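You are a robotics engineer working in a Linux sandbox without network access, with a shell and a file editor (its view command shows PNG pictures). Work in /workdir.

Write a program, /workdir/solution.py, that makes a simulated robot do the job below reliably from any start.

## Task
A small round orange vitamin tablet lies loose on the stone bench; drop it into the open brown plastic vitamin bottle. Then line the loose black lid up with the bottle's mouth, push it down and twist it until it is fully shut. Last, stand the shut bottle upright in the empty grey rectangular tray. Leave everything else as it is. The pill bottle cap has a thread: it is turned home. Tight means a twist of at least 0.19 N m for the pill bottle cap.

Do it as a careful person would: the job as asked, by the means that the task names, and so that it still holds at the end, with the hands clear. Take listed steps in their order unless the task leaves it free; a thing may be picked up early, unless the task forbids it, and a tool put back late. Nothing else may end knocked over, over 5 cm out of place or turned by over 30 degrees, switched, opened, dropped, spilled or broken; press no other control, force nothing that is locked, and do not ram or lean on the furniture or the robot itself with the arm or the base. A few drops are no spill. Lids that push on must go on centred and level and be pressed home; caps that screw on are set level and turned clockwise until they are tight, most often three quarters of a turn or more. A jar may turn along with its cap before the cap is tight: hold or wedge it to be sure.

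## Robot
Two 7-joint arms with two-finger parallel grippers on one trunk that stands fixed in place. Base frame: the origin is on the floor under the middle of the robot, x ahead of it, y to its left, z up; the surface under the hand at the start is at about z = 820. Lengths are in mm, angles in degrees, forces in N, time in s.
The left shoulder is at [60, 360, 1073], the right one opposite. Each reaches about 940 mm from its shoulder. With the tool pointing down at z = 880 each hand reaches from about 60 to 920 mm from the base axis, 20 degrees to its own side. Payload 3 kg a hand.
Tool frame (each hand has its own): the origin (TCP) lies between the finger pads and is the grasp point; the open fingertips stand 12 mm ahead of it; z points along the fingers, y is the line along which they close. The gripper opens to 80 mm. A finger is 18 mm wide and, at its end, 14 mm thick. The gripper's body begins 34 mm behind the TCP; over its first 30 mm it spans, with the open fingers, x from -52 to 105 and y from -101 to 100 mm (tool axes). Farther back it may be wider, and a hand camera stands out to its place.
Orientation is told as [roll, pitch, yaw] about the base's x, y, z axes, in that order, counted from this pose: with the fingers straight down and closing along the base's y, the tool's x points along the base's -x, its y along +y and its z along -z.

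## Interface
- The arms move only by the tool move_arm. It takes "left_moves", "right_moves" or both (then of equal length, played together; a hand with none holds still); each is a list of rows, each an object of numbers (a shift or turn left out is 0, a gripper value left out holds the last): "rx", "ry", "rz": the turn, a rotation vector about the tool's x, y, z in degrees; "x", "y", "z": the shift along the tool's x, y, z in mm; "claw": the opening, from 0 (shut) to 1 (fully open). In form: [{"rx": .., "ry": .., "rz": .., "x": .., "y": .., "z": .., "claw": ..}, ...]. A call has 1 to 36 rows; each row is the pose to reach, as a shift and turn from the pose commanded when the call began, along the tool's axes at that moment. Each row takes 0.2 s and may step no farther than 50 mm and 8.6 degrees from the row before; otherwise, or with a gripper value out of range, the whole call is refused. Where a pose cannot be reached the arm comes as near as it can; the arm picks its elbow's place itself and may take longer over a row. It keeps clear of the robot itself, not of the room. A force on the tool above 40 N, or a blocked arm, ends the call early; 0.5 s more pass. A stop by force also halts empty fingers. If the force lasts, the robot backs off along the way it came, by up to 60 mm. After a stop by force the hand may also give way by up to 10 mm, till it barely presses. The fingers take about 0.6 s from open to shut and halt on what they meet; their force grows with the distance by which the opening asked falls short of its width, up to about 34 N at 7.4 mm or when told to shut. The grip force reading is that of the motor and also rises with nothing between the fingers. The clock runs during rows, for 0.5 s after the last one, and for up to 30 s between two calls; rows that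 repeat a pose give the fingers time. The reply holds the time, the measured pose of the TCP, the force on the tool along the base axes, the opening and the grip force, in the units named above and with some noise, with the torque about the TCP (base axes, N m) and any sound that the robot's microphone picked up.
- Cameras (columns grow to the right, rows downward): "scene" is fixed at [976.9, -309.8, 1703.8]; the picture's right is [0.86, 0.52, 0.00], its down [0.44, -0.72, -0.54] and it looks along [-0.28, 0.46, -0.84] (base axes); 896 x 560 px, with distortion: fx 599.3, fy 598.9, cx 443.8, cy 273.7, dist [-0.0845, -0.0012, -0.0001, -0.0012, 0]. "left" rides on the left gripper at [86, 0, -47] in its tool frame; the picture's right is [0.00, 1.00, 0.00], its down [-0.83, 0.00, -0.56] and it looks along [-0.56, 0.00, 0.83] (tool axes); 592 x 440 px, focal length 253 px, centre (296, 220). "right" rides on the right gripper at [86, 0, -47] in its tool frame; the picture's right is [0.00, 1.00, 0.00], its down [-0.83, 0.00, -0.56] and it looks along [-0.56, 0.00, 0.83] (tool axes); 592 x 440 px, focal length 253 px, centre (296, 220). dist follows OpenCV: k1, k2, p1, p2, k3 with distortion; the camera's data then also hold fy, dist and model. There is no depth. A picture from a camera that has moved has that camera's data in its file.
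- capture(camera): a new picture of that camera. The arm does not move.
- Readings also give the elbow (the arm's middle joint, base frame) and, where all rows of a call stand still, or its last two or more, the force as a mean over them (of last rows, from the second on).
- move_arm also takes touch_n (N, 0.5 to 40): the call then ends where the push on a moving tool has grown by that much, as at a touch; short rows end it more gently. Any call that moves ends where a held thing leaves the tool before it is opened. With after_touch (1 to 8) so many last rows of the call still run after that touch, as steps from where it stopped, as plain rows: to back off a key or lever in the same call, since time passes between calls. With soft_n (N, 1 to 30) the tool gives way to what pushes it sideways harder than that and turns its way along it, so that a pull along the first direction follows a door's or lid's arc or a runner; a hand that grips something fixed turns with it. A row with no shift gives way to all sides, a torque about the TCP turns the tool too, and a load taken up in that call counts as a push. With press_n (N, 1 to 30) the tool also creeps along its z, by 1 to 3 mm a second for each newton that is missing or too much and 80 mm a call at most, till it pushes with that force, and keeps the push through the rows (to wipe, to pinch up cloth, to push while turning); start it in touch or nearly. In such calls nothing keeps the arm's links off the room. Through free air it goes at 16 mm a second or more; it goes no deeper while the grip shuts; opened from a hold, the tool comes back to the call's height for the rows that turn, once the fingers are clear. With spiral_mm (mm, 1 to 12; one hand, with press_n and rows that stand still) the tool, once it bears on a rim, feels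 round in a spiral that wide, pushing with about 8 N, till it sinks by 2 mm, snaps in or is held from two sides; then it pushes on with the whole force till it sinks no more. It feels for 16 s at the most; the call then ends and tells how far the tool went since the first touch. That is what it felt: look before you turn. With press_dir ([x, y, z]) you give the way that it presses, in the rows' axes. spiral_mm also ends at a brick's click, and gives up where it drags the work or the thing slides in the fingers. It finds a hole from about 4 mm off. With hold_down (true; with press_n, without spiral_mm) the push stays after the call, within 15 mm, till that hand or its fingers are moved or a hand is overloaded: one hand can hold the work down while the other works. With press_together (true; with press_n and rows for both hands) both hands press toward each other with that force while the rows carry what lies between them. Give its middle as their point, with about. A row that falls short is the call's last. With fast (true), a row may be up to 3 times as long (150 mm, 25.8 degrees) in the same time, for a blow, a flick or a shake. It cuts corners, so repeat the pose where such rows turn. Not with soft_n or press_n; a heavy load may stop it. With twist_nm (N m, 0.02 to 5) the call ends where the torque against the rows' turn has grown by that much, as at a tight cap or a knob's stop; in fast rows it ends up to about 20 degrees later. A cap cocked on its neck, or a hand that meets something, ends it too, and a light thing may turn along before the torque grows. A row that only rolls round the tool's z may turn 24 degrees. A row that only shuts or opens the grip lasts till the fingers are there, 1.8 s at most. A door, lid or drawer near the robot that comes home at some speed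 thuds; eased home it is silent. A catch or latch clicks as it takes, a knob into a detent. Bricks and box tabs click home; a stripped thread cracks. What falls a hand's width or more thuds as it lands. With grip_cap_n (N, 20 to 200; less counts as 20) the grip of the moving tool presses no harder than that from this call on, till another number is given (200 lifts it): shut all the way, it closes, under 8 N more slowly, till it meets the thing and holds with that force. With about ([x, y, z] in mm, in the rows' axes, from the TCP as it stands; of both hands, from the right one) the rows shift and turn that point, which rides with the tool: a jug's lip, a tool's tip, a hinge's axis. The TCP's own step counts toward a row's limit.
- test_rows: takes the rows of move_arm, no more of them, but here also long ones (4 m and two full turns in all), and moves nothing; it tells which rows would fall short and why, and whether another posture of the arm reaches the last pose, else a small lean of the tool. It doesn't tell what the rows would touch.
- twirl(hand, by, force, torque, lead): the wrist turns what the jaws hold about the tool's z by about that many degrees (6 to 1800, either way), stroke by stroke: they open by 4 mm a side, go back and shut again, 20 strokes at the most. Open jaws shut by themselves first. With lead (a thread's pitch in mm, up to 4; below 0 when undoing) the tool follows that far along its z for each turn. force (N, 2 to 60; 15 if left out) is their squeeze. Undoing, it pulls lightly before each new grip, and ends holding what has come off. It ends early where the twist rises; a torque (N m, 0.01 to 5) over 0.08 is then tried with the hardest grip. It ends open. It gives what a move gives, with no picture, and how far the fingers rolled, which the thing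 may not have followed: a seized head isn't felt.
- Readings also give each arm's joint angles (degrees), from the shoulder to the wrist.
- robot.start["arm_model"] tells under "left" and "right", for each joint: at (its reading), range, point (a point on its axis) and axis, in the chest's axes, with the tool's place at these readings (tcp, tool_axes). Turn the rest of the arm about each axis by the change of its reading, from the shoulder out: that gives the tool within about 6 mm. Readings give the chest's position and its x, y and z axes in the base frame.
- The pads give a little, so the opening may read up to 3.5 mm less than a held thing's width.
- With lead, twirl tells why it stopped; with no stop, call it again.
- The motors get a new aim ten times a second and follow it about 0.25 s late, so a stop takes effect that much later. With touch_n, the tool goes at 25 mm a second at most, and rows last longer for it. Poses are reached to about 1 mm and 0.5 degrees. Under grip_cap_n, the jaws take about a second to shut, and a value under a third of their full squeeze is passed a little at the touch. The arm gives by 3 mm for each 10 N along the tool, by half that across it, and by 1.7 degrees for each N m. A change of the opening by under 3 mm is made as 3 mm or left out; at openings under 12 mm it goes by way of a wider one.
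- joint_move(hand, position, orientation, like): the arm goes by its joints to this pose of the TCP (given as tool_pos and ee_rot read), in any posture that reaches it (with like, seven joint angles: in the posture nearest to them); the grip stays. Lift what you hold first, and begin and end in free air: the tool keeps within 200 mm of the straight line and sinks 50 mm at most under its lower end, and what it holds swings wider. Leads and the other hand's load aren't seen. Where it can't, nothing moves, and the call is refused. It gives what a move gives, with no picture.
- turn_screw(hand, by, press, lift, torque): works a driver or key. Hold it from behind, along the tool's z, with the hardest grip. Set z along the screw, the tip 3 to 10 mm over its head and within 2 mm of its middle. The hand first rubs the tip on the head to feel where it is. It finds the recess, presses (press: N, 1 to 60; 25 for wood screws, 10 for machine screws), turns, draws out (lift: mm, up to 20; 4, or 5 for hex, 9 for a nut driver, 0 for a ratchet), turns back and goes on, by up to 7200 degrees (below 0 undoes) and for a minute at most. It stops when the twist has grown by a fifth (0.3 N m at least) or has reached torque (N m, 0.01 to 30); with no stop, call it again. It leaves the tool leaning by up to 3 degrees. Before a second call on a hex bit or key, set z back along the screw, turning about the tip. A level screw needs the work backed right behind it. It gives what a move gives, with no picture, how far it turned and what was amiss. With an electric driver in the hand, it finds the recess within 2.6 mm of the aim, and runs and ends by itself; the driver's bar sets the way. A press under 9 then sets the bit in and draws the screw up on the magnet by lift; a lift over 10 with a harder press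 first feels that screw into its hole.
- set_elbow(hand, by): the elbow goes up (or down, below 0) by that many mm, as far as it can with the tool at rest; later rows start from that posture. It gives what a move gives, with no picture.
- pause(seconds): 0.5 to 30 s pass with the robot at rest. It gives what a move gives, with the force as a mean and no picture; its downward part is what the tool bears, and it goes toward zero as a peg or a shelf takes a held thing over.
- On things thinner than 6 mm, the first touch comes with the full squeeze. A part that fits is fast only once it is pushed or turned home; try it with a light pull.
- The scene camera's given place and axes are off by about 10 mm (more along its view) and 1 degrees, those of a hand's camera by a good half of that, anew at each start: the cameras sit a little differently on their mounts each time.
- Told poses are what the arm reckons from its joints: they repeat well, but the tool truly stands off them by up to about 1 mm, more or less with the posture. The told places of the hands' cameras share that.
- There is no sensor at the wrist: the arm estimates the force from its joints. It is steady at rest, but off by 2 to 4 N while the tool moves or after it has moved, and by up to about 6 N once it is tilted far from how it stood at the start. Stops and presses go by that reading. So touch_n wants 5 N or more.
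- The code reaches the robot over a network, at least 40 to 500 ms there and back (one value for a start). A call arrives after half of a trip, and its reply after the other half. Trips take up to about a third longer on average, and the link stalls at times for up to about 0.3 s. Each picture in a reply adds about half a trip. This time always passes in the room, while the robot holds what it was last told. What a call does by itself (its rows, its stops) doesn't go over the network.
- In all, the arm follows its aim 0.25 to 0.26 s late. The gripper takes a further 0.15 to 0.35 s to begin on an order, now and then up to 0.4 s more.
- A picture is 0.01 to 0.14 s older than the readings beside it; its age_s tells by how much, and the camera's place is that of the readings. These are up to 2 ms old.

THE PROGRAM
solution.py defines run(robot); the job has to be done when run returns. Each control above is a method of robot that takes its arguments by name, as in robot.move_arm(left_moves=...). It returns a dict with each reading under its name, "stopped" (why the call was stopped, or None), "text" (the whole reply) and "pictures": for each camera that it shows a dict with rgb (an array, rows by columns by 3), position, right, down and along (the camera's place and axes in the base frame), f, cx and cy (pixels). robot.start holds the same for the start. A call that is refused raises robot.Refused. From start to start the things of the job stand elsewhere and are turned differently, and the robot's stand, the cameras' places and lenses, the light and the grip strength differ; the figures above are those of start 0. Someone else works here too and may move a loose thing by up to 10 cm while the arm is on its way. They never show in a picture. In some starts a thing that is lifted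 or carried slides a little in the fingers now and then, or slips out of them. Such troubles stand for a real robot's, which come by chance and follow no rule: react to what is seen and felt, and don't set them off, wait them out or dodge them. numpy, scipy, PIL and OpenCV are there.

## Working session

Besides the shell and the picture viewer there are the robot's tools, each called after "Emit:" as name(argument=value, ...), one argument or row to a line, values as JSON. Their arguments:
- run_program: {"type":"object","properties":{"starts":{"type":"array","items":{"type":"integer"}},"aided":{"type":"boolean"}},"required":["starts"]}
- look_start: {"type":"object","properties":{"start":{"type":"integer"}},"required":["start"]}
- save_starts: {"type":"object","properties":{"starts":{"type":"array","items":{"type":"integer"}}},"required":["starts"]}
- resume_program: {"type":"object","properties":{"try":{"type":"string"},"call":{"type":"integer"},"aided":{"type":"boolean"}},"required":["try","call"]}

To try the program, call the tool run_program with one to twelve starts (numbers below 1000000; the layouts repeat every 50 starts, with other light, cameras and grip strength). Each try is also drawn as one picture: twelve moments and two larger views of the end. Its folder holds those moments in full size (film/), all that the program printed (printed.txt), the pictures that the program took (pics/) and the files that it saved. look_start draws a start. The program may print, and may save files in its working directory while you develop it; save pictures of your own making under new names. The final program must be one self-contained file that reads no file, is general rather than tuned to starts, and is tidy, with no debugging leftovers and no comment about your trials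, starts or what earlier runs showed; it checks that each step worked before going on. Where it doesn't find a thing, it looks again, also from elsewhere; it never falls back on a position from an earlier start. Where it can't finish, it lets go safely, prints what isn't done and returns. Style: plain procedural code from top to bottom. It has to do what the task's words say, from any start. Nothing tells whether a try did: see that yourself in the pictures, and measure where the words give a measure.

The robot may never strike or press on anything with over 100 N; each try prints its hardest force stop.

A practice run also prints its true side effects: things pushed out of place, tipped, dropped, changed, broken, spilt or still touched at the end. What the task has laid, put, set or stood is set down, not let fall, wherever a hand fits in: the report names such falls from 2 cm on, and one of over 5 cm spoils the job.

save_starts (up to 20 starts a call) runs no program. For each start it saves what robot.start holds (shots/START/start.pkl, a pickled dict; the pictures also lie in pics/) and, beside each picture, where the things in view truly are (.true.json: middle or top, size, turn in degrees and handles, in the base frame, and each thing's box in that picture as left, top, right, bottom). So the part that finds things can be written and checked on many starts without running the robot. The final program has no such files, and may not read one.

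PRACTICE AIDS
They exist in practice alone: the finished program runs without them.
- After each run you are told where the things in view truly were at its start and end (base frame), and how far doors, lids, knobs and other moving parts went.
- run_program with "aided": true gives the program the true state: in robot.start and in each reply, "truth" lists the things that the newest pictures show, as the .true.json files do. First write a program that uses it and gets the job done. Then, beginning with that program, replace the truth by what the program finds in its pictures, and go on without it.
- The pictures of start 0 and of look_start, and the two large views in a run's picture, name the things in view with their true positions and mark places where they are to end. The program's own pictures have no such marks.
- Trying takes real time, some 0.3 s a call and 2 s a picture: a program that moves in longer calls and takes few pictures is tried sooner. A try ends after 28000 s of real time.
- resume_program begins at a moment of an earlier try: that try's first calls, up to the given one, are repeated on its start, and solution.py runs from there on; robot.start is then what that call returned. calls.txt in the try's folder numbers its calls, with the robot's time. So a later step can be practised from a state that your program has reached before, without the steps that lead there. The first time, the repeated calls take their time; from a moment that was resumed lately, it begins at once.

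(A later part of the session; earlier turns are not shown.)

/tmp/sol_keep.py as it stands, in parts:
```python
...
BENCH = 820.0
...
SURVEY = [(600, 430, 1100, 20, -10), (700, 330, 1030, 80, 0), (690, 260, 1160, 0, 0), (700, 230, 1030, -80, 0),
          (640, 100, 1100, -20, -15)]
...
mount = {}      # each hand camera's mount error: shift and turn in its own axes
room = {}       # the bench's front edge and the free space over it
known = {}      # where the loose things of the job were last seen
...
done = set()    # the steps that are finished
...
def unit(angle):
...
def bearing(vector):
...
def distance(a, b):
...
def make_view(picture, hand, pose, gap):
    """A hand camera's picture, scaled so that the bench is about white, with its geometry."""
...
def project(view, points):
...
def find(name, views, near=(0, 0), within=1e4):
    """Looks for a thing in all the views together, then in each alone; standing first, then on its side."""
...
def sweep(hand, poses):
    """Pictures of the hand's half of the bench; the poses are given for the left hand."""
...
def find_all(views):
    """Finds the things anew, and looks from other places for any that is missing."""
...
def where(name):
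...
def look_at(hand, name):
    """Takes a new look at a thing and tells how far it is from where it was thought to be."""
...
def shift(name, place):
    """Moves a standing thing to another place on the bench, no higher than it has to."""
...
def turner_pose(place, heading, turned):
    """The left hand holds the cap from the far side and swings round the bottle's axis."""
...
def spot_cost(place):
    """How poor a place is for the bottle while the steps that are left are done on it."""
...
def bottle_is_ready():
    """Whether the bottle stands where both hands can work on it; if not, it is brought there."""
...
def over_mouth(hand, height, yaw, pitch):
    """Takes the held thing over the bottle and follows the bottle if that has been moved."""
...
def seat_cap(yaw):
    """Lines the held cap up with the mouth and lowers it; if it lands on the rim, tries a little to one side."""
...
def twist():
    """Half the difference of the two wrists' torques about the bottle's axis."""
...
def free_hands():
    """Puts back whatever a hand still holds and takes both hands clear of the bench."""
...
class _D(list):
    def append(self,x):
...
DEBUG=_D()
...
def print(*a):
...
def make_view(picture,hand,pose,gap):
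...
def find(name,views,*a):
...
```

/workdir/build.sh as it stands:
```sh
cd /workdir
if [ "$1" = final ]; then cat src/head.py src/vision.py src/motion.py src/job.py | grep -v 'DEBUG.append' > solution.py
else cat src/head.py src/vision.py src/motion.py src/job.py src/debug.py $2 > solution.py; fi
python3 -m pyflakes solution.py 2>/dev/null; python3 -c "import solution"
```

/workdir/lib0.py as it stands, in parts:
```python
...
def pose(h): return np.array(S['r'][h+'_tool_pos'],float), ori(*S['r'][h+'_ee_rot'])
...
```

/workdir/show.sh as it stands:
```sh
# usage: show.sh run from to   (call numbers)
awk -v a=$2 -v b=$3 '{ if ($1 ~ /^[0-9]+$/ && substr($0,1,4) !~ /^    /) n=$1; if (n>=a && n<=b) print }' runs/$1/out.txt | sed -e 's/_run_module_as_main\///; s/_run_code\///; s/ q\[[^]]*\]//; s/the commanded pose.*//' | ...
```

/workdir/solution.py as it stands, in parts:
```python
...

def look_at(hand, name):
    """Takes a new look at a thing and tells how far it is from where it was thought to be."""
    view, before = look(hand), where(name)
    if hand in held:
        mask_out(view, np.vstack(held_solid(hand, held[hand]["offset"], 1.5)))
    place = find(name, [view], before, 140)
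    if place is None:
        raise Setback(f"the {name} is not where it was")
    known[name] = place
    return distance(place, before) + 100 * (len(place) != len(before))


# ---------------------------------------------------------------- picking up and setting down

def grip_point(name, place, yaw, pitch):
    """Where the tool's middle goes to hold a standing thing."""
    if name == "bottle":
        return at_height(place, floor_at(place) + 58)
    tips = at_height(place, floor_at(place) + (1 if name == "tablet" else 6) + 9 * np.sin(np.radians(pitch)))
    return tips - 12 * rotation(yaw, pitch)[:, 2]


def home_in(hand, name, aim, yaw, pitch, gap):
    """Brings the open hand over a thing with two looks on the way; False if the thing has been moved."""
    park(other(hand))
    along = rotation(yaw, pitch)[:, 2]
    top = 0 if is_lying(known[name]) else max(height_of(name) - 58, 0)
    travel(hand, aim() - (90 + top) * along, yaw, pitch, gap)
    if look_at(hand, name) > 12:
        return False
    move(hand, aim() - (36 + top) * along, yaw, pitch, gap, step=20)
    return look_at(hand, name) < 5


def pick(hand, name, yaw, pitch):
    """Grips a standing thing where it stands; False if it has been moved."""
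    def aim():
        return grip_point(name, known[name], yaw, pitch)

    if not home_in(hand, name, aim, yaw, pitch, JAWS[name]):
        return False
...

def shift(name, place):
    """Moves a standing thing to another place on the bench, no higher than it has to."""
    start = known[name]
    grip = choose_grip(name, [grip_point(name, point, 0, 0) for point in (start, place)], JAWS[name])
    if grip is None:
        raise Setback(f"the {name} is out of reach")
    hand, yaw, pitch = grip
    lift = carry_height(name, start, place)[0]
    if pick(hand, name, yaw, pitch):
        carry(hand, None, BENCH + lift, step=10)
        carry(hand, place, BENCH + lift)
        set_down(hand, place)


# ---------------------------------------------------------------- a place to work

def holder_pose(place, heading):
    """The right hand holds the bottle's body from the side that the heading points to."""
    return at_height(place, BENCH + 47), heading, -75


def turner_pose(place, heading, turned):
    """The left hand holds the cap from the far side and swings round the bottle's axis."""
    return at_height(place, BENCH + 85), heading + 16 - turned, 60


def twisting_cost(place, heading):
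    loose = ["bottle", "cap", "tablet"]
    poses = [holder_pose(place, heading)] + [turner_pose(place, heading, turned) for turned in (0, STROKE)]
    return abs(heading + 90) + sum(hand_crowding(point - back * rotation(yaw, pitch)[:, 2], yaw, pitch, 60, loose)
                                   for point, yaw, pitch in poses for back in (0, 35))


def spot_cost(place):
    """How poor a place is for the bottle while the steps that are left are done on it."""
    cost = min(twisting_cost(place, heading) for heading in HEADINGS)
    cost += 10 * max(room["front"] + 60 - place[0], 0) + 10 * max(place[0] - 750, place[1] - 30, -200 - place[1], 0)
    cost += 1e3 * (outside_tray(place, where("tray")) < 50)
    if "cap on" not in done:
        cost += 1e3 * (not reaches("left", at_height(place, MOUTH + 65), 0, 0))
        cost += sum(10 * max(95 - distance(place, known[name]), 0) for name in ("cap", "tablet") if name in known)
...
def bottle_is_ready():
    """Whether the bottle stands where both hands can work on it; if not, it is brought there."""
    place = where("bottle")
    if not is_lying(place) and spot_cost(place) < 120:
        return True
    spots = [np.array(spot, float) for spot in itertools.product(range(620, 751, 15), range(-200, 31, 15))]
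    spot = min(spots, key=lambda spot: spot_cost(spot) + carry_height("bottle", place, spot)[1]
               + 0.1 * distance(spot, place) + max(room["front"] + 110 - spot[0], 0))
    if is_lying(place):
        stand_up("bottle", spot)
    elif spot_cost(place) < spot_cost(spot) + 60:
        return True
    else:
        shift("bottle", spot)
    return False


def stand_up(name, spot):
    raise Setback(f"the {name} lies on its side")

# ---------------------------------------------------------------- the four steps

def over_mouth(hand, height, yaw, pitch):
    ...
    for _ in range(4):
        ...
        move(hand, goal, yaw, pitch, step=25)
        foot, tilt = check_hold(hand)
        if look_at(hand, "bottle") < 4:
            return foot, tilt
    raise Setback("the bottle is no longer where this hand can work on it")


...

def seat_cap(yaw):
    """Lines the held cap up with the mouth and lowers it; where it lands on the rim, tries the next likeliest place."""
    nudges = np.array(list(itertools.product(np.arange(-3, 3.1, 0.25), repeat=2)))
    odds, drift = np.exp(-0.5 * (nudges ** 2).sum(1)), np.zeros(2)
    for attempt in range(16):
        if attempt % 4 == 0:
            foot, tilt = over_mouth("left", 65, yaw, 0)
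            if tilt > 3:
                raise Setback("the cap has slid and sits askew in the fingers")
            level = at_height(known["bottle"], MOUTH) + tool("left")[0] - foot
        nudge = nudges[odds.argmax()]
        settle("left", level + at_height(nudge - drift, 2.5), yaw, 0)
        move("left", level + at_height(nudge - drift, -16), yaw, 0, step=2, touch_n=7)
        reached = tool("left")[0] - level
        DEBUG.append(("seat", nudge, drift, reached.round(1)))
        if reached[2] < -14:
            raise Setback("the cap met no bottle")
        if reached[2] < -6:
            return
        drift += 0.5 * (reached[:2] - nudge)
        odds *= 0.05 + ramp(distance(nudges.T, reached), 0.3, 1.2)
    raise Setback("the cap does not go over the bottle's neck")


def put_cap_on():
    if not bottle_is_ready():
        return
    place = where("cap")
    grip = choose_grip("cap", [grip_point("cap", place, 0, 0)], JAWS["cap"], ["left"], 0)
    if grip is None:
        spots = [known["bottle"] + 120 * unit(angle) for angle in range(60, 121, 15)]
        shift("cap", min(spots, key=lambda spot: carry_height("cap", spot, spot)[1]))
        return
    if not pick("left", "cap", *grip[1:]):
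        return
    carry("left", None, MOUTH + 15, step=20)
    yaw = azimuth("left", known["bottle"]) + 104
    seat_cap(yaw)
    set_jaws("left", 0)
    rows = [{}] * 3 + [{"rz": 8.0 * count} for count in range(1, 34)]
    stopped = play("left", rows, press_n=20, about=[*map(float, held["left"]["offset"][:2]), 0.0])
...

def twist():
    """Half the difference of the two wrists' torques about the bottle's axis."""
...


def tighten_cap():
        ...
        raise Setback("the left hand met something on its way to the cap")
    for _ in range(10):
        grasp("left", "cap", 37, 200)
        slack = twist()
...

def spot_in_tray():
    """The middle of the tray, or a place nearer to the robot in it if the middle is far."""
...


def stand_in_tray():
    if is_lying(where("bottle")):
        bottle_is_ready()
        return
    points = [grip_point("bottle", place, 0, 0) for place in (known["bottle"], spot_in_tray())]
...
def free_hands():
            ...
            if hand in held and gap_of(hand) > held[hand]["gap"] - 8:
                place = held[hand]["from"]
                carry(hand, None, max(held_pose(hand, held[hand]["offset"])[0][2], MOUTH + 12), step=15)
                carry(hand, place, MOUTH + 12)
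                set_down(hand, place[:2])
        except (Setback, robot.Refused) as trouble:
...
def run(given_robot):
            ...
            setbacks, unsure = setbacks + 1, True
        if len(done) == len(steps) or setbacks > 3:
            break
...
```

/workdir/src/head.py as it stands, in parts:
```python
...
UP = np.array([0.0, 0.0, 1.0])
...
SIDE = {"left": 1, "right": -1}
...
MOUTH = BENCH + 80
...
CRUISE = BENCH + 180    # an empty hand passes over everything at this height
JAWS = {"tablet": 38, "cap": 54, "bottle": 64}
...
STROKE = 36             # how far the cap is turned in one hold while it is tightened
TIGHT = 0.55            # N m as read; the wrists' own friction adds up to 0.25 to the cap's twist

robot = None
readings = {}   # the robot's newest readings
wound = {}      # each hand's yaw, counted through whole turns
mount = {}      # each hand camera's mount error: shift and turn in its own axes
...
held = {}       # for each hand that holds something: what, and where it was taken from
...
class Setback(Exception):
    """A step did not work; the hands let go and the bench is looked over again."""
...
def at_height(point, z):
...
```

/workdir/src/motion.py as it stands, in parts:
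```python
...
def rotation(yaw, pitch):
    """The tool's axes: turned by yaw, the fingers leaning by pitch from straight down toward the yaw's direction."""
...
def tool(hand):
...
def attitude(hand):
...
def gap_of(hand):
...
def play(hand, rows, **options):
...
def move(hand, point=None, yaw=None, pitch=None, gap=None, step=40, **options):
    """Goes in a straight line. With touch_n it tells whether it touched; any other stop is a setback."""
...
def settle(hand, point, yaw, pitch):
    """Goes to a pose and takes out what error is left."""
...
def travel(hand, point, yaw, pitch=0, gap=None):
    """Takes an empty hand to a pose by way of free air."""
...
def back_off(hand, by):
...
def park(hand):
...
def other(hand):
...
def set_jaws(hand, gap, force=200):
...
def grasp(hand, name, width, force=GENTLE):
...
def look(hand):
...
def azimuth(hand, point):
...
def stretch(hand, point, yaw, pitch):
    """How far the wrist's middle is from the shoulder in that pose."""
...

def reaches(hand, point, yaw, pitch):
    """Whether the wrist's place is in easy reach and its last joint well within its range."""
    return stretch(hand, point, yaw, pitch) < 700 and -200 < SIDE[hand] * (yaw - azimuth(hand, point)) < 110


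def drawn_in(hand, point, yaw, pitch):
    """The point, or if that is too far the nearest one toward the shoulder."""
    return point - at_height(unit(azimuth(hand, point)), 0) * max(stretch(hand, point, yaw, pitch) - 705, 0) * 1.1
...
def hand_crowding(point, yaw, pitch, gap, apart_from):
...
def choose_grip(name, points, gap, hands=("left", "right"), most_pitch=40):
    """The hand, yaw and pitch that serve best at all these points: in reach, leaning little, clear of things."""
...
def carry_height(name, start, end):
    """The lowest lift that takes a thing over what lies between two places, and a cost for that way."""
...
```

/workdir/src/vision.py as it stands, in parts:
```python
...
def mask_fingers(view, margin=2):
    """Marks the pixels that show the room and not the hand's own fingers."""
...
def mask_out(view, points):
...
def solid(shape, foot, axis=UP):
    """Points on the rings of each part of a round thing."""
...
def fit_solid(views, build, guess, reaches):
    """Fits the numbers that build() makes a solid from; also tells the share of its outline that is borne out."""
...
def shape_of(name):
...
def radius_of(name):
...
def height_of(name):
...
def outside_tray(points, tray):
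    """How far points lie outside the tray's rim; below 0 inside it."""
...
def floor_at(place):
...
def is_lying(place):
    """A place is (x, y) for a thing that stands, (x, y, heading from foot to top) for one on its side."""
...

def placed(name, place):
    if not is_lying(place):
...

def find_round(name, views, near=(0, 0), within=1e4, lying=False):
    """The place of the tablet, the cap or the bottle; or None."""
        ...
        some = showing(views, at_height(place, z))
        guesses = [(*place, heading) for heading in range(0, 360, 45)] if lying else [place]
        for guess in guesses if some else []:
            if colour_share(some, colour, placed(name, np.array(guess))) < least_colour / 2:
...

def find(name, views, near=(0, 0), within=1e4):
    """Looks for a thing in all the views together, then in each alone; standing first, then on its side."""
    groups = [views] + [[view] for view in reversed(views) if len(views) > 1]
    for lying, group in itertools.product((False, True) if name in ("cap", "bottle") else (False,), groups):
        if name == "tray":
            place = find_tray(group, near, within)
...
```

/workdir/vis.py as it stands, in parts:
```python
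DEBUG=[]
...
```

Emit:
resume_program(
  try="013_start57",
  call=57,
)

```text
start 57: the program ran to its end; ended at 287 s after 110 calls; force stops 0; side effects: pills/cap is still touched; picture: runs/016_start57/film.png
truly, at the start (base frame, mm): chewable tablet middle [719.0, -228.0, 823.0], turned 42.0 degrees; pill bottle middle [642.0, -51.0, 860.0], turned -37.0 degrees; unit2 drawer3 in tray top [666.0, 334.0, 824.0], turned 36.0 degrees; drawer tray middle [666.0, 334.0, 837.0], turned 36.0 degrees; pill bottle cap middle [680.0, 80.0, 828.0], turned 90.0 degrees; serum bottle dropper middle [910.0, -360.0, 893.0], turned -100.0 degrees; wax spatula middle [910.0, 190.0, 821.0], turned 93.0 degrees; bangle middle [912.0, 302.0, 831.0], turned 90.0 degrees; wax pot middle [910.0, 100.0, 856.0], turned -90.0 degrees; ring middle [888.0, 359.0, 828.0], turned 90.0 degrees; trinket dish middle [910.0, 330.0, 829.0], turned 94.0 degrees; serum bottle middle [910.0, -360.0, 852.0], turned -100.0 degrees; ring middle [923.0, 369.0, 828.0], turned 90.0 degrees
truly, at the end (base frame, mm): pill bottle middle [645.0, -54.0, 860.0], turned -37.0 degrees; unit2 drawer3 in tray top [666.0, 334.0, 824.0], turned 36.0 degrees; pill bottle cap middle [644.0, -57.0, 955.0], turned -161.0 degrees; wax pot middle [910.0, 100.0, 856.0], turned -90.0 degrees; hand care drawer middle [750.0, 40.0, 664.0], slid to 0.0 (shut 0.0, open 390.0); face cloth middle [938.0, -178.0, 823.0], its own corners [[1044.0, -275.0, 823.0], [1036.0, -78.0, 823.0], [837.0, -85.0, 823.0], [846.0, -282.0, 823.0]], 100% lying open; wax spatula middle [910.0, 190.0, 821.0], turned 93.0 degrees; serum bottle dropper middle [910.0, -360.0, 893.0], turned -100.0 degrees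; drawer tray middle [666.0, 334.0, 837.0], turned 36.0 degrees; serum bottle middle [910.0, -360.0, 852.0], turned -100.0 degrees
truly, parts that move: hand care drawer slides from 0 (shut) to 390 (open) mm: 0 at the start, 0 to 0 on the way, 0 at the end; wax heat dial turns from 0 (shut) to 160 (open) degrees: 0 at the start, 0 to 0 on the way, 0 at the end
0 [ 0.9 -0.1 -2.3] 0.0 | [ 0.9 -0.1 -2.3] [-1.1, 1.8, 0.0] |   | bottle [641.5 -51.7]
1 [-0.7  0.9  0.9] 4.7 | [-0.2  0.6  0.8] [-0.6, 1.2, 8.7] | [0.2 0.4 0.7] [0.0, -1.3, 10.2] | bottle [641.8 -51.6]
2 [ 0.4 -1.6  1. ] 5.5 | [ 0.4 -2.   0.8] [-1.3, 0.9, 11.4] | [ 1.  -2.4  0.8] [-0.7, 1.1, 10.8] | bottle [642.1 -51.8]
3 [1.2 0.6 1. ] 4.8 | [1.2 0.1 0.3] [-1.0, 2.0, 8.1] | [ 0.9  1.2 -5.8] [1.8, 0.4, 0.9] | bottle [642.5 -52.2]
4 [-1.2 -0.9  1. ] 7.6 | [-0.3 -2.2 -0.9] [-0.8, -0.3, 11.3] | [-1.1 -0.6 -6.8] [2.2, 0.2, 1.4] | bottle [642.8 -51.5]
5 [ 1.9 -1.4  0.7] 4.8 | [ 1.8 -0.9 -0.6] [0.9, 2.8, 10.4] | [ 2.1 -1.2 -0.9] [1.0, 2.7, 9.8] | bottle [642.8 -52.3]
6 [-0.4  2.1 -0.9] 2.0 | [-0.2  1.7 -0.8] [0.8, 1.3, 8.6] | [ 0.5  1.9 -0.8] [0.6, 0.0, 7.0] | bottle [642.9 -52.2]
7 [-0.7 -1.7  1.1] 3.3 | [-0.6 -1.8  0.7] [-1.4, 0.4, 11.4] | [-0.5 -2.1 -2.5] [0.8, 0.3, 5.1] | bottle [643.3 -52.1]
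8 [2.5 0.6 0.9] 8.8 | [2.9 1.1 0.7] [1.3, 3.2, 14.6] | [3.4 0.9 0.1] [0.4, 3.4, 13.0] | bottle [643.  -52.9]
9 [-1.3 -0.1  0.3] 2.7 | [-0.9  0.   0.1] [0.0, 0.4, 8.5] | [-0.9 -0.3 -0.1] [-0.1, 1.1, 9.0] | bottle [643.7 -53. ]
10 [ 1.8 -1.8 -0.1] 4.9 | [ 2.1 -2.  -0.2] [-1.3, 1.9, 11.0] | [ 2.1 -2.7 -0.5] [-0.4, 1.1, 9.4] | bottle [644.  -53.6]
11 [2.  1.8 0.2] 3.3 | [ 2.3  2.1 -0.4] [-0.8, 1.5, 10.3] | [ 2.4  2.3 -0.8] [-1.3, 2.2, 8.5] | bottle [644.1 -53.7]
12 [-2.1 -1.4  0. ] 3.9 | [-1.4 -1.5 -0.2] [0.1, 2.1, 8.5] | [-1.2 -2.5 -0.5] [-0.5, 2.6, 8.2] | bottle [644.4 -53.8]
13 [ 2.5 -0.8 -0.3] 3.6 | [ 2.7 -1.  -0.7] [-0.3, 0.1, 9.0] | [ 3.6 -1.1 -0.4] [-0.1, 2.1, 7.7] | bottle [644.6 -54. ]
14 [-1.4  1.7 -0.4] 3.4 | [-1.1  1.5 -0.6] [0.5, 1.9, 8.9] | [-1.   1.5 -0.6] [-1.4, 0.2, 7.7] | bottle [644.5 -54.6]
15 [ 0.  -3.1 -0.4] 1.7 | [ 0.6 -3.6 -0.9] [-0.9, 1.5, 8.7] | [ 0.3 -3.9 -1.3] [-0.3, -0.2, 9.1] | bottle [644.9 -54.4]
```

```bash
cd /workdir && ls runs/013_start57 runs/013_start57/film; for s in 50 51 52 53 55 56 57; do echo $s $(grep -E "^ +twist" runs/013_start$s/out.txt | awk '{printf "%s ",$3}'); grep -B1 -A1 -E "put_cap_on l .* F.* w36" runs/013_start$s/out.txt | grep -E "put_cap_on l" | head -1 | cut -c1-260 | sed 's/_run_module_as_main\///; s/_run_code\///'; done; sh show.sh 013_start57 205 226 | grep -v "^            " | cut -c1-130
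```

```text
runs/013_start57:
calls.txt
film
film.png
log.pkl
out.txt
pics
printed.txt
solution.py

runs/013_start57/film:
00_0s.png
01_27s.png
02_51s.png
03_74s.png
04_102s.png
05_119s.png
06_149s.png
07_176s.png
08_219s.png
09_278s.png
10_332s.png
11_402s.png
50 0.1 0.23 0.29 0.3 0.33 0.27 0.25 0.56
 84  159.0 put_cap_on l [742.9, -22.0, 906.0] [171.  -1.] F[-0.9, 0.5, 20.5] w36.3 g31.0 q[  13   59   30   58  -28   69 -149] 
51 0.08 0.16 0.19 0.37 0.36 0.46 0.42 0.4 0.17 0.18 0.17 0.29 0.4 0.55 0.55 0.46 0.41 0.41 0.54 0.7
 61   97.5 put_cap_on l [619.1, -63.8, 906.8] [163.  -1.] F[2.5, -1.9, 19.1] w36.4 g20.5 q[   4   46   42   88  -34   59 -141] 
52 0.14 0.17 0.16 0.18 0.31 0.42 0.34 0.23 0.18 0.16 0.62
 61  107.2 put_cap_on l [639.7, -112.0, 907.0] [162.  -1.] F[-3.2, 0.6, 20.6] w36.1 g40.6 q[  15   52   36   73  -31   64 -145] 
53 0.24 0.18 0.15 0.23 0.23 0.21 0.3 0.32 0.23 0.24 0.16 0.11 0.54 0.3 0.39 0.42 0.48 0.47 0.6
101  196.0 put_cap_on l [681.3, -111.7, 906.2] [163.  -1.] F[3.9, -5.0, 19.0] w36.4 g25.1 q[  22   58   28   59  -24   68 -150] 
55 0.01 0.17 0.15 0.29 0.26 0.25 0.1 0.35 0.86
56 0.29 0.27 0.42 0.38 0.45 0.4 0.49 0.6
 74  119.9 put_cap_on l [682.5, -111.5, 906.0] [163.  -1.] F[0.3, -1.8, 20.2] w36.4 g33.4 q[  20   59   31   58  -28   69 -149] 
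57 0.25 0.15 0.25 0.14 0.34 0.32 0.42 0.39 0.39 0.57
182  295.3 put_cap_on l [643.8, -53.4, 904.6] [165.  -1.] F[2.3, 0.1, 18.1] w36.5 g26.6 q[  14   43   27   86  -22   56 -148] 
205  338.3 tighten_cap l [641.7, -50.5, 904.6] [-86.  60.] F[1.5, 0.0, 0.4] w36.4 g27.5 
        twist 12 0.14
206  339.5 tighten_cap l [641.7, -50.4, 905.1] [-89.  60.] F[1.2, 0.5, -0.5] w36.4 g27.1 
        twist 15 0.34
207  340.6 tighten_cap l [641.8, -50.7, 905.2] [-92.  60.] F[2.0, 1.1, -2.7] w36.4 g27.0 
        twist 18 0.32
208  341.8 tighten_cap l [641.5, -50.5, 904.5] [-95.  60.] F[2.1, -0.2, -0.4] w36.4 g27.0 
        twist 21 0.42
209  342.9 tighten_cap l [641.8, -50.9, 904.8] [-98.  60.] F[3.6, -0.1, -2.4] w36.4 g27.0 
        twist 24 0.39
210  344.1 tighten_cap l [641.9, -50.1, 905.0] [-101.   60.] F[3.9, 0.3, -1.8] w36.2 g26.8 
        twist 27 0.39
211  345.2 tighten_cap l [641.8, -49.5, 905.0] [-104.   60.] F[3.9, 2.4, -2.1] w36.2 g26.7 
        twist 30 0.57
212  346.8 tighten_cap/set_jaws l [641.1, -50.7, 906.2] [-105.   60.] F[1.2, 0.6, 0.5] w64.3 g0.1 
213  348.6 tighten_cap/withdraw/back_off l [656.3, 8.7, 941.1] [-105.   60.] F[1.8, 0.0, -0.7] w64.3 g0.0 
214  349.9 tighten_cap/withdraw l [656.7, 8.7, 1001.0] [-105.   60.] F[1.2, -0.3, -0.1] w64.3 g0.1 
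215  352.5 tighten_cap/withdraw l [656.8, 8.0, 1009.9] [-105.   -0.] F[2.4, -0.8, -2.1] w64.3 g0.1 
216  354.1 tighten_cap/withdraw/set_jaws r [642.1, -50.7, 866.8] [-90. -75.] F[2.5, -0.3, 3.9] w67.0 g0.0 
217  355.8 tighten_cap/withdraw/back_off r [642.2, -117.8, 885.0] [-90. -75.] F[2.8, -0.2, 3.3] w67.0 g0.1 
218  357.2 tighten_cap/withdraw r [642.4, -117.8, 945.1] [-90. -75.] F[3.3, -1.1, 3.3] w67.0 g0.0 
219  362.8 tighten_cap/withdraw r [642.6, -118.1, 1010.3] [-65.  -0.] F[0.9, -0.5, -0.9] w67.0 g0.1 
220  365.8 home_in/park/travel r [478.9, -379.2, 1119.8] [-0.  0.] F[1.2, -1.0, 0.6] w79.9 g0.0 
221  368.9 pick/home_in/travel l [642.1, -49.9, 1000.2] [-19.   0.] F[0.7, 1.6, 0.8] w64.3 g0.1 
222  370.1 pick/home_in/travel l [642.8, -50.7, 994.6] [-19.  -0.] F[1.4, 1.5, -0.7] w64.3 g0.0 
223 view 45 left
        find bottle in 1 -> [652.2 -51.9]
224  372.3 stand_in_tray/pick/home_in l [652.3, -51.9, 938.8] [-19.  -0.] F[-0.4, 0.8, -2.2] w64.3 g0.1 
225 view 46 left
        find bottle in 1 -> [652.2 -51.7]
226  376.4 stand_in_tray/pick l [652.0, -52.0, 877.8] [-19.   0.] F[0.1, -0.4, 0.2] w64.3 g0.2 
```

```bash
cd /workdir && ls runs/013_start57/pics | tail -4; cat > turned.py <<'EOF'
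"""usage: turned.py run bottle0 bottle1 cap1 [cap0] ...: how far the cap was turned on the bottle"""
import sys,re,pickle,numpy as np
for a in sys.argv[1:]:
    run,b0,b1,c1,*c0=a.split(','); b0,b1,c1=map(float,(b0,b1,c1)); c0=float(c0[0]) if c0 else 90
    L=pickle.load(open(f'runs/{run}/log.pkl','rb'))
    txt=open(f'runs/{run}/out.txt').read().split('\n')
    rel=c0-b0; y1=None; name=None
    yaw=lambda l: float(re.search(r'\] \[ *(-?[\d.]+)',l).group(1))
    for l in txt:
        if l.startswith('        find ') and ' in 1 ' in l: name=l.split()[1]
        if 'pick/grasp/set_jaws' in l or 'close_on/grasp/set_jaws' in l: y1=yaw(l); nm=name
        if 'let_go/set_jaws' in l and y1 is not None: rel+=(yaw(l)-y1)*{'cap':1,'bottle':-1}.get(nm,0); y1=None
        if 'put_cap_on/set_jaws' in l or 'screw_on/set_jaws' in l: rel+=yaw(l)-y1; break
    print(run,'turned',round((rel-(c1-b1))%360),'twists',' '.join(l.split()[2] for l in txt if l.strip().startswith('twist')))
EOF
python3 turned.py 013_start50,172,157,-86 013_start51,104,64,-126 013_start52,70,46,-111 013_start53,-17,-47,-86 013_start55,-63,-76,-117 013_start56,-89,-100,-104 013_start57,-37,-63,18
```

```text
278_left.json
278_left.png
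279_left.json
279_left.png
013_start50 turned 269 twists 0.1 0.23 0.29 0.3 0.33 0.27 0.25 0.56
013_start51 turned 267 twists 0.08 0.16 0.19 0.37 0.36 0.46 0.42 0.4 0.17 0.18 0.17 0.29 0.4 0.55 0.55 0.46 0.41 0.41 0.54 0.7
013_start52 turned 266 twists 0.14 0.17 0.16 0.18 0.31 0.42 0.34 0.23 0.18 0.16 0.62
013_start53 turned 269 twists 0.24 0.18 0.15 0.23 0.23 0.21 0.3 0.32 0.23 0.24 0.16 0.11 0.54 0.3 0.39 0.42 0.48 0.47 0.6
013_start55 turned 273 twists 0.01 0.17 0.15 0.29 0.26 0.25 0.1 0.35 0.86
013_start56 turned 273 twists 0.29 0.27 0.42 0.38 0.45 0.4 0.49 0.6
013_start57 turned 272 twists 0.25 0.15 0.25 0.14 0.34 0.32 0.42 0.39 0.39 0.57
```

```bash
cd /workdir && cat > t10.py <<'EOF'
import pickle,glob
from vis import *
np.set_printoptions(precision=2,suppress=True,linewidth=170)
for f in sorted(glob.glob('runs/01[0-9]_start*/log.pkl')):
    L=pickle.load(open(f,'rb'))
    if not isinstance(L,dict) or 'free' not in L['room']: continue
    mount.update(L['mount']); room.update(L['room'])
    for i,v in enumerate(L['views']):
        if 'cap' in v['known'] and 'home_in' in v['tag'] and distance(v['pose'][0],v['known']['cap'])<10 and v['pose'][0][2]<900:
            view=make_view(v['pic'],v['hand'],v['pose'],v['gap']); known.clear(); done.clear()
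            p=find('cap',[view],v['known']['cap'],50)
            def ring(r,a0):
                away=unit(bearing(p-view['place'][:2])+a0+np.arange(-60,61,5)).T
                return np.median(map_coordinates(view['rgb'].mean(2),project(view,np.c_[p+r*away,np.full(len(away),BENCH+15.7)]).T[::-1],order=1))
            print(f[5:16],i,'far',np.array([ring(r,0) for r in (0,8,12,14,15,16,16.5,17,17.5)]),'near',np.array([ring(r,180) for r in (12,14,15,16,17,18)]))
EOF
python3 t10.py
```

```text
011_start63 17 far [0.2  0.2  0.2  0.2  0.19 0.18 0.18 0.17 0.21] near [0.2  0.2  0.2  0.21 0.21 0.28]
013_start50 21 far [0.23 0.24 0.24 0.24 0.24 0.24 0.24 0.23 0.31] near [0.22 0.22 0.22 0.22 0.23 0.27]
013_start51 17 far [0.22 0.21 0.21 0.2  0.19 0.19 0.19 0.17 0.19] near [0.22 0.21 0.22 0.22 0.22 0.28]
013_start52 17 far [0.24 0.23 0.23 0.22 0.22 0.22 0.21 0.21 0.25] near [0.23 0.23 0.24 0.24 0.24 0.29]
013_start53 31 far [0.34 0.35 0.35 0.36 0.36 0.35 0.33 0.32 0.53] near [0.32 0.31 0.32 0.31 0.31 0.41]
013_start54 19 far [0.2  0.2  0.19 0.18 0.18 0.17 0.16 0.15 0.17] near [0.2  0.21 0.21 0.21 0.21 0.27]
013_start54 31 far [0.08 0.05 0.06 0.06 0.05 0.05 0.13 0.17 0.16] near [0.08 0.07 0.07 0.07 0.18 0.2 ]
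013_start54 51 far [0.08 0.06 0.06 0.06 0.06 0.07 0.14 0.18 0.18] near [0.08 0.07 0.07 0.07 0.17 0.18]
013_start54 71 far [0.07 0.05 0.05 0.05 0.05 0.06 0.12 0.14 0.15] near [0.08 0.07 0.07 0.06 0.14 0.17]
013_start55 17 far [0.21 0.2  0.19 0.18 0.19 0.19 0.19 0.18 0.17] near [0.23 0.23 0.23 0.23 0.23 0.32]
013_start56 19 far [0.23 0.24 0.24 0.21 0.21 0.2  0.2  0.2  0.22] near [0.24 0.24 0.23 0.24 0.24 0.3 ]
013_start57 17 far [0.23 0.24 0.24 0.24 0.24 0.24 0.23 0.23 0.27] near [0.24 0.24 0.23 0.24 0.25 0.3 ]
013_start57 37 far [0.24 0.23 0.24 0.24 0.24 0.23 0.23 0.23 0.27] near [0.23 0.23 0.24 0.24 0.24 0.29]
```

```bash
cd /workdir && cp -r src src_bak1 && python3 - <<'EOF'
def sub(s,old,new):
    assert s.count(old)==1,(old,s.count(old)); return s.replace(old,new)
def between(s,a,b,new):
    i=s.index(a); j=s.index(b,i); return s[:i]+new+s[j:]

v=open('src/vision.py').read()
v=between(v,"def placed(name, place):","def find_round",'''def foot_and_axis(name, place):
    if not is_lying(place):
        return at_height(place, floor_at(place)), UP
    axis = at_height(unit(place[2]), 0)
    return at_height(place, floor_at(place) + radius_of(name)) - axis * height_of(name) / 2, axis


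def placed(name, place):
    return solid(shape_of(name), *foot_and_axis(name, place))


''')
v=sub(v,'''        guesses = [(*place, heading) for heading in range(0, 360, 45)] if lying else [place]
''','''        guesses = [(*place, heading + sum(near[2:])) for heading in range(0, 360, 45)] if lying else [place]
''')
v=between(v,"def find(name, views","    groups =",'''def is_upturned(view, place):
    """Whether the cap lies open side up: its far inner wall is then much darker than its near rim."""
    away = unit(bearing(place - view["place"][:2]) + np.arange(-60, 61, 5)).T
    top = np.full(len(away), floor_at(place) + height_of("cap"))
    wall, rim = (map_coordinates(view["rgb"].mean(2), project(view, np.c_[place + radius * away, top]).T[::-1], order=1)
                 for radius in (13, -17.2))
    return np.median(wall) < 0.55 * np.median(rim)


def find(name, views, near=(0, 0), within=1e4):
    """Looks for a thing in all the views together, then in each alone; first as it was last seen, then tipped."""
''')
v=sub(v,'''    for lying, group in itertools.product((False, True) if name in ("cap", "bottle") else (False,), groups):
''','''    postures = (is_lying(near), not is_lying(near)) if name in ("cap", "bottle") else (False,)
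    for lying, group in itertools.product(postures, groups):
''')
open('src/vision.py','w').write(v)

m=open('src/motion.py').read()
m=between(m,"def reaches(","def drawn_in",'''def reaches(hand, point, yaw, pitch):
    """Whether the wrist is in easy reach and its joints well within their ranges; leaning back, only from outside."""
    return stretch(hand, point, yaw, pitch) < 700 and (
        (55 if pitch < -20 else -200) < SIDE[hand] * (yaw - azimuth(hand, point)) < 110)


''')
open('src/motion.py','w').write(m)

s=open('src/job.py').read()
s=between(s,"def look_at(","def shift(",'''def look_at(hand, name):
    """Takes a new look at a thing and tells how far it is from where it was thought to be."""
    view, before = look(hand), where(name)
    if hand in held:
        mask_out(view, np.vstack(held_solid(hand, held[hand]["offset"], 1.5)))
    place = find(name, [view], before, 140)
    if place is None:
        raise Setback(f"the {name} is not where it was")
    known[name] = place
    if len(place) != len(before):
        return np.inf
    if name == "cap" and is_lying(place):
        place[2] = before[2] + (place[2] - before[2] + 90) % 180 - 90
    return distance(place, before) + (name != "tray" and is_lying(place)) * 20 * distance(unit(place[-1]), unit(before[-1]))


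# ---------------------------------------------------------------- picking up and setting down

def grip_point(name, place, yaw, pitch):
    """Where the tool's middle goes to hold a thing."""
    foot, axis = foot_and_axis(name, place)
    if name == "bottle":
        return foot + 58 * axis
    reach = 11 if is_lying(place) else (1 if name == "tablet" else 6) + 9 * np.sin(np.radians(pitch))
    return foot + reach * axis - 12 * rotation(yaw, pitch)[:, 2]


def home_in(hand, name, yaw, pitch):
    """Brings the open hand over a thing with two looks on the way; False if the thing has been moved."""
    park(other(hand))
    pitch = next(lean for lean in (*range(0, pitch, 4), pitch)
                 if lean == pitch or reaches(hand, grip_point(name, known[name], yaw, lean), yaw, lean))
    along = rotation(yaw, pitch)[:, 2]
    top = 0 if is_lying(known[name]) else max(height_of(name) - 58, 0)
    for above, tolerance in ((90, 12), (36, 5)):
        travel(hand, grip_point(name, known[name], yaw, pitch) - (above + top) * along, yaw, pitch, JAWS[name])
        if look_at(hand, name) > tolerance:
            return False
    return True


def close_on(hand, name, yaw, pitch):
    """Feels its way down to the thing under the open hand, grips it and notes how it sits in the hand."""
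    aim, along = grip_point(name, known[name], yaw, pitch), rotation(yaw, pitch)[:, 2]
    if abs(pitch - attitude(hand)[1]) > 2:
        move(hand, aim - 36 * along, yaw, pitch)
    if name == "tablet":
        move(hand, aim - 9 * along, yaw, pitch, step=12, touch_n=12)
        move(hand, aim + 4 * along, yaw, pitch, step=2, touch_n=6)
        if tool(hand)[0][2] > aim[2] + 2.5:
            raise Setback("the fingers met something before they reached the tablet")
        move(hand, at_height(aim, tool(hand)[0][2] + 0.8), yaw, pitch)
    elif move(hand, aim, yaw, pitch, step=8, touch_n=10):
        raise Setback(f"the fingers met something before they reached the {name}")
    grasp(hand, name, 2 * radius_of(name))
    (point, axes), (foot, axis) = tool(hand), foot_and_axis(name, known[name])
    held[hand] = {"name": name, "gap": gap_of(hand), "from": known.pop(name)[:2], "axis": axis @ axes,
                  "offset": np.append((foot - point) @ axes * [1, 0, 1], 0)}


def pick(hand, name, yaw, pitch):
    """Grips a thing where it is; False if it has been moved."""
    if home_in(hand, name, yaw, pitch):
        close_on(hand, name, yaw, pitch)
    return hand in held


def held_pose(hand, offset, axes=None):
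    """The held thing's foot and axis, from its shift in the tool's axes and its swing between the pads."""
    axes = tool(hand)[1] if axes is None else axes
    swung = axes @ Rotation.from_euler("y", offset[3], degrees=True).as_matrix()
    return tool(hand)[0] + swung @ offset[:3], swung @ held[hand]["axis"]


def held_solid(hand, offset, margin=0):
    shape = [[(height + margin * np.sign(height - 3), radius + margin) for height, radius in part]
             for part in shape_of(held[hand]["name"])]
    return solid(shape, *held_pose(hand, offset))


def underside(hand, axes=None):
    """The point below the held thing's middle, at the height of its lowest part; or as it would be with these axes."""
    points = np.vstack(solid(shape_of(held[hand]["name"]), *held_pose(hand, held[hand]["offset"], axes)))
    return at_height((points.min(0) + points.max(0)) / 2, points[:, 2].min())


def check_hold(hand):
    """Measures anew how the held thing sits, as it may have slid; tells its tilt."""
    view, offset = look(hand), held[hand]["offset"]
    mask_fingers(view, 0.5)
    level, share = fit_solid([view], lambda xy: held_solid(hand, [*xy, *offset[2:]]), offset[:2], (3,))
    free, free_share = fit_solid([view], lambda numbers: held_solid(hand, numbers), offset, (10, 6, 3))
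    DEBUG.append(("hold", offset.round(1), level.round(2), round(share, 2), free.round(1), round(free_share, 2)))
    if free_share > max(share - 0.05, 0.7) and np.abs(free - offset)[:3].max() < 15:
        held[hand]["offset"] = free
    elif share > 0.7:
        held[hand]["offset"] = np.array([*level, *offset[2:]])
    return np.degrees(np.arccos(min(held_pose(hand, held[hand]["offset"])[1][2], 1)))


def carry(hand, place, z, step=25, **options):
    """Moves the held thing's underside to a height and a place; with no place, straight up or down."""
    under = underside(hand)
    return move(hand, tool(hand)[0] + at_height(under if place is None else place, z) - under, step=step, **options)


def set_down(hand, place):
    """Lowers the held thing till it rests at a place, lets go and draws the hand away."""
    name, floor = held[hand]["name"], floor_at(place)
    if underside(hand)[2] > floor + 12:
        carry(hand, place, floor + 8, step=6, touch_n=7)
    touched = carry(hand, place, floor - 8, step=2, touch_n=6)
    under, axis = underside(hand), held_pose(hand, held[hand]["offset"])[1]
    if not touched or under[2] > floor + 14:
        carry(hand, None, under[2] + 10)
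        raise Setback(f"the {name} did not come to rest at the height of the bench")
    del held[hand]
    known[name] = under[:2] if abs(axis[2]) > 0.7 else np.append(under[:2], bearing(axis))
    set_jaws(hand, JAWS[name])
    withdraw(hand)


def withdraw(hand):
    """Opens an empty hand, draws it back along its fingers and brings it upright in free air."""
    if gap_of(hand) < 50 and tool(hand)[0][2] < MOUTH + 30:
        set_jaws(hand, gap_of(hand) + 25)
    if tool(hand)[0][2] < CRUISE - 30:
        back_off(hand, 70 if abs(attitude(hand)[1]) > 45 else 45)
        move(hand, drawn_in(hand, tool(hand)[0] + 60 * UP, *attitude(hand)))
    yaw, pitch = attitude(hand)
    if abs(pitch) > 45:
        move(hand, at_height(tool(hand)[0], CRUISE + 10), yaw - 25 * SIDE[hand] * (pitch < 0), 0)


''')
s=between(s,"def shift(","# ---------------------------------------------------------------- a place",'''def shift(name, place):
    """Moves a standing thing to another place on the bench, no higher than it has to."""
    start = known[name]
    grip = choose_grip(name, [grip_point(name, point, 0, 0) for point in (start, place)], JAWS[name])
    if grip is None:
        raise Setback(f"the {name} is out of reach")
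    hand, yaw, pitch = grip
    lift = carry_height(name, start, place)[0]
    if pick(hand, name, yaw, pitch):
        carry(hand, None, BENCH + lift, step=10)
        carry(hand, place, BENCH + lift)
        set_down(hand, place)


# ---------------------------------------------------------------- righting what has fallen

def pose_cost(hand, name, point, yaw, pitch):
    """How poor a pose is for gripping or letting go, with the way into it."""
    if not reaches(hand, point, yaw, pitch):
        return 1e5
    return sum(hand_crowding(point - back * rotation(yaw, pitch)[:, 2], yaw, pitch, JAWS[name], [name])
               for back in (0, 40)) + 0.3 * abs(yaw - azimuth(hand, point))


def best_tipping_grip(name, place):
    """Cost, hand, yaw and pitch of a grip on a fallen thing, and how far it can be tipped up in that grip."""
    grips = []
    for hand, pitch in itertools.product(SIDE, TIPPING_PITCHES[name] + (0,)):
        for yaw in place[2] % 180 + np.arange(-360, 181, 180) if is_lying(place) else range(-90, 91, 15):
            tips = pitch > 0 and (not is_lying(place) or unit(yaw) @ unit(place[2]) < 0)
            cost = pose_cost(hand, name, grip_point(name, place, yaw, pitch), yaw, pitch)
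            grips.append((cost + 400 * (not tips), hand, yaw, pitch, TIPPING * tips))
    return min(grips)


def best_tipped_pose(hand, pitch):
    """Cost, place, tool's point and yaw for setting the held thing down at that pitch, ready for the next grip."""
    name, poses = held[hand]["name"], []
    for spot in itertools.product(range(int(room["front"]) + 60, 761, 35), range(-210, 211, 35)):
        cost = 0.3 * distance(spot, held[hand]["from"]) + 5 * carry_height(name, spot, spot)[1]
        cost += 1e3 * (outside_tray(np.array(spot), where("tray")) < 40)
        for yaw in azimuth(hand, np.array(spot)) + SIDE[hand] * np.array((-100, 0, 70, 85, 100)):
            point = tool(hand)[0] + at_height(spot, BENCH) - underside(hand, rotation(yaw, pitch))
            axis = held_pose(hand, held[hand]["offset"], rotation(yaw, pitch))[1]
            total = cost + pose_cost(hand, name, point, yaw, pitch)
            if total < 1e4 and abs(axis[2]) < 0.7:
                total += best_tipping_grip(name, np.array([*spot, bearing(axis)]))[0]
            poses.append((total, spot, tuple(point), yaw))
    return min(poses)


def tip_up(name):
    """Gives a fallen thing a quarter turn toward upright; where it lies awkwardly, only turns it round."""
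    cost, hand, yaw, pitch, tipping = best_tipping_grip(name, known[name])
    if cost > 1e4:
        raise Setback(f"the {name} has fallen where it is out of reach")
    upturned = not is_lying(known[name])
    if not pick(hand, name, yaw, pitch):
        return
    if upturned:
        held[hand]["offset"][:3] += height_of(name) * held[hand]["axis"]
        held[hand]["axis"] *= -1
    cost, spot, point, new_yaw = best_tipped_pose(hand, pitch - tipping)
    if cost > 1e4:
        raise Setback(f"there is no room to turn the {name} over")
    way = np.linspace([*tool(hand)[0][:2], yaw, pitch], [*point[:2], new_yaw, pitch - tipping], 12)
    z = min(BENCH + height_of(name) + np.array((25, 45, 75, 110)), key=lambda z: z + sum(
        hand_crowding(at_height(pose, z), *pose[2:], JAWS[name], []) for pose in way))
    move(hand, at_height(tool(hand)[0], z), step=15)
    move(hand, at_height(point, z), new_yaw, pitch - tipping, step=20)
    set_down(hand, np.array(spot, float))


''')
s=between(s,'''    place = where("bottle")
    if not is_lying(place) and spot_cost''',"# ---------------------------------------------------------------- the four",'''    place = where("bottle")
    if is_lying(place):
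        tip_up("bottle")
        return False
    if spot_cost(place) < 120:
        return True
    spots = [np.array(spot, float) for spot in itertools.product(range(620, 751, 15), range(-200, 31, 15))]
    spot = min(spots, key=lambda spot: spot_cost(spot) + carry_height("bottle", place, spot)[1]
               + 0.1 * distance(spot, place) + max(room["front"] + 110 - spot[0], 0))
    if spot_cost(place) < spot_cost(spot) + 60:
        return True
    shift("bottle", spot)
    return False


''')
s=sub(s,'''        foot, tilt = check_hold(hand)
        if look_at(hand, "bottle") < 4:
            return foot, tilt''','''        tilt = check_hold(hand)
        if look_at(hand, "bottle") < 4:
            return tilt''')
s=between(s,"def seat_cap(","def twist():",'''def seat_cap(yaw):
    """Lines the held cap up with the mouth and lowers it; if it lands on the rim, feels round for the neck."""
    for _ in range(5):
        if over_mouth("left", 65, yaw, 0) > 4:
            raise Setback("the cap has slid and sits askew in the fingers")
        level = at_height(known["bottle"], MOUTH) + tool("left")[0] - underside("left")
        settle("left", level + 2.5 * UP, yaw, 0)
        move("left", level - 16 * UP, yaw, 0, step=2, touch_n=7)
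        DEBUG.append(("seat", (tool("left")[0] - level).round(1)))
        if tool("left")[0][2] > level[2] - 6.5:
            play("left", [{}] * 3, press_n=8, spiral_mm=3)
            DEBUG.append(("seat", "spiral", (tool("left")[0] - level).round(1)))
        if level[2] - 8 < tool("left")[0][2] < level[2] - 2.5:
            carry("left", None, MOUTH - 16, step=2, touch_n=7)
            DEBUG.append(("seat", "deeper", (tool("left")[0] - level).round(1)))
        if tool("left")[0][2] < level[2] - 14:
            raise Setback("the cap met no bottle")
        if tool("left")[0][2] < level[2] - 6.5:
            return
        unload("left")
    raise Setback("the cap does not go over the bottle's neck")


def unload(hand):
    """Takes the push off a hand that has been pressing down."""
    play(hand, [{"z": -4.0}, {"z": -8.0}, {"z": -12.0}])


def screw_on(yaw):
    """Presses the seated cap down and turns it clockwise till the bottle turns along."""
    set_jaws("left", 0)
    rows = [{}] * 3 + [{"rz": 8.0 * count} for count in range(1, 34)]
    stopped = play("left", rows, press_n=20, about=[*map(float, held["left"]["offset"][:2]), 0.0])
    wound["left"] = yaw - (130 if stopped else 264)
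    del held["left"]
    done.add("cap on")
    unload("left")
    set_jaws("left", JAWS["bottle"])
    back_off("left", 50)
    look_at("left", "bottle")


def put_cap_on():
    if is_lying(where("cap")):
        tip_up("cap")
        return
    if not bottle_is_ready():
        return
    grip = choose_grip("cap", [grip_point("cap", known["cap"], 0, 0)], JAWS["cap"], ["left"], 0)
    if grip is None:
        spots = [known["bottle"] + 120 * unit(angle) for angle in range(60, 121, 15)]
        shift("cap", min(spots, key=lambda spot: carry_height("cap", spot, spot)[1]))
        return
    if not home_in("left", "cap", *grip[1:]):
        return
    if is_upturned(look("left"), known["cap"]):
        tip_up("cap")
        return
    close_on("left", "cap", *grip[1:])
    carry("left", None, MOUTH + 15, step=20)
    yaw = azimuth("left", known["bottle"]) + 104
    seat_cap(yaw)
    screw_on(yaw)


''')
s=between(s,"    for _ in range(10):\n        grasp(\"left\", \"cap\", 37","def spot_in_tray",'''    firm_strokes = 0
    for _ in range(10):
        grasp("left", "cap", 37, 200)
        slack, twists = twist(), []
        for turned in range(3, STROKE + 1, 3):
            move("left", *turner_pose(seen_by_left, heading, turned))
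            twists.append(twist() - slack)
            DEBUG.append(("twist", turned, round(twist() - slack, 2)))
            if twists[-1] > TIGHT:
                break
        set_jaws("left", JAWS["bottle"])
        firm_strokes += np.median(twists) > FIRM
        if twists[-1] > TIGHT or firm_strokes == 3:
            done.add("cap tight")
            break
        move("left", *turner_pose(seen_by_left, heading, 0))
    withdraw("left")
    withdraw("right")
    if "cap tight" not in done:
        raise Setback("the cap turns without getting tight")


''')
s=sub(s,'''    if is_lying(where("bottle")):
        bottle_is_ready()
        return''','''    if is_lying(where("bottle")):
        tip_up("bottle")
        return''')
s=sub(s,'''                place = held[hand]["from"]
                carry(hand, None, max(held_pose(hand, held[hand]["offset"])[0][2], MOUTH + 12), step=15)
                carry(hand, place, MOUTH + 12)
                set_down(hand, place[:2])''','''                place, under = held[hand]["from"], underside(hand)
                z = max(under[2], BENCH + carry_height(held[hand]["name"], under, place)[0] + 10)
                carry(hand, None, z, step=15)
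                carry(hand, place, z)
                set_down(hand, place)''')
s=sub(s,"setbacks > 3:","setbacks > 6:")
open('src/job.py','w').write(s)

h=open('src/head.py').read()
h=sub(h,'''TIGHT = 0.55            # N m as read; the wrists' own friction adds up to 0.25 to the cap's twist
''','''TIGHT = 0.55            # N m as read; the wrists' own friction adds up to 0.25 to the cap's twist
FIRM = 0.33             # N m through whole strokes: a weak grip slips round the shut cap
TIPPING = 85            # how far the hand swings to right a fallen thing; the rest it settles itself
TIPPING_PITCHES = {"cap": (34,), "bottle": (4, 14, 24)}
''')
open('src/head.py','w').write(h)
EOF
grep -n "def let_go\|let_go\|def take\|stand_up" src/job.py; sh build.sh; sed -n 62,70p runs/013_start54/calls.txt
```

```text
62 96.4 s capture
63 98.8 s move_arm
64 101.1 s move_arm
65 102.9 s move_arm
66 105.2 s move_arm
67 106.8 s move_arm
68 108.0 s move_arm
69 111.4 s move_arm
70 113.0 s move_arm
```

```bash
cd /workdir && python3 - <<'EOF'
s=open('src/job.py').read()
old='''    if name == "cap" and is_lying(place):
        place[2] = before[2] + (place[2] - before[2] + 90) % 180 - 90
    return distance(place, before) + (name != "tray" and is_lying(place)) * 20 * distance(unit(place[-1]), unit(before[-1]))
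'''
new='''    if name == "tray" or not is_lying(place):
        return distance(place, before)
    if name == "cap":
        place[2] = before[2] + (place[2] - before[2] + 90) % 180 - 90
    return distance(place, before) + 25 * distance(unit(place[2]), unit(before[2]))
'''
assert old in s
s=s.replace(old,new)
s=s.replace('''"axis": axis @ axes,
                  "offset"''','''"axis": axis @ axes * [1, 0, 1],
                  "offset"''')
open('src/job.py','w').write(s)
EOF
cat > mkres.py <<'EOF'
"""usage: mkres.py run 'done,list' [extra.py]: dev build that takes mount and room from an earlier try and starts with a new survey"""
import sys,pickle,zlib,base64,os
L=pickle.load(open(f'runs/{sys.argv[1]}/log.pkl','rb'))
blob=base64.b64encode(zlib.compress(pickle.dumps(dict(mount=L['mount'],room=L['room'],known=L['views'][10]['known'])))).decode()
open('/tmp/res.py','w').write(f'''
import zlib,base64
S=pickle.loads(zlib.decompress(base64.b64decode("{blob}")))
def prepare(): pass
def first_survey():
    mount.update(S['mount']); room.update(S['room']); done.update({[d for d in sys.argv[2].split(',') if d]}); known.update(S['known'])
    prepare()
    free_hands()
    find_all(sweep("left", SURVEY) + sweep("right", SURVEY))
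'''+(open(sys.argv[3]).read() if len(sys.argv)>3 else ''))
os.system('sh build.sh dev /tmp/res.py')
EOF
python3 mkres.py 013_start54 "tablet in"
```

```text
(no output)
```

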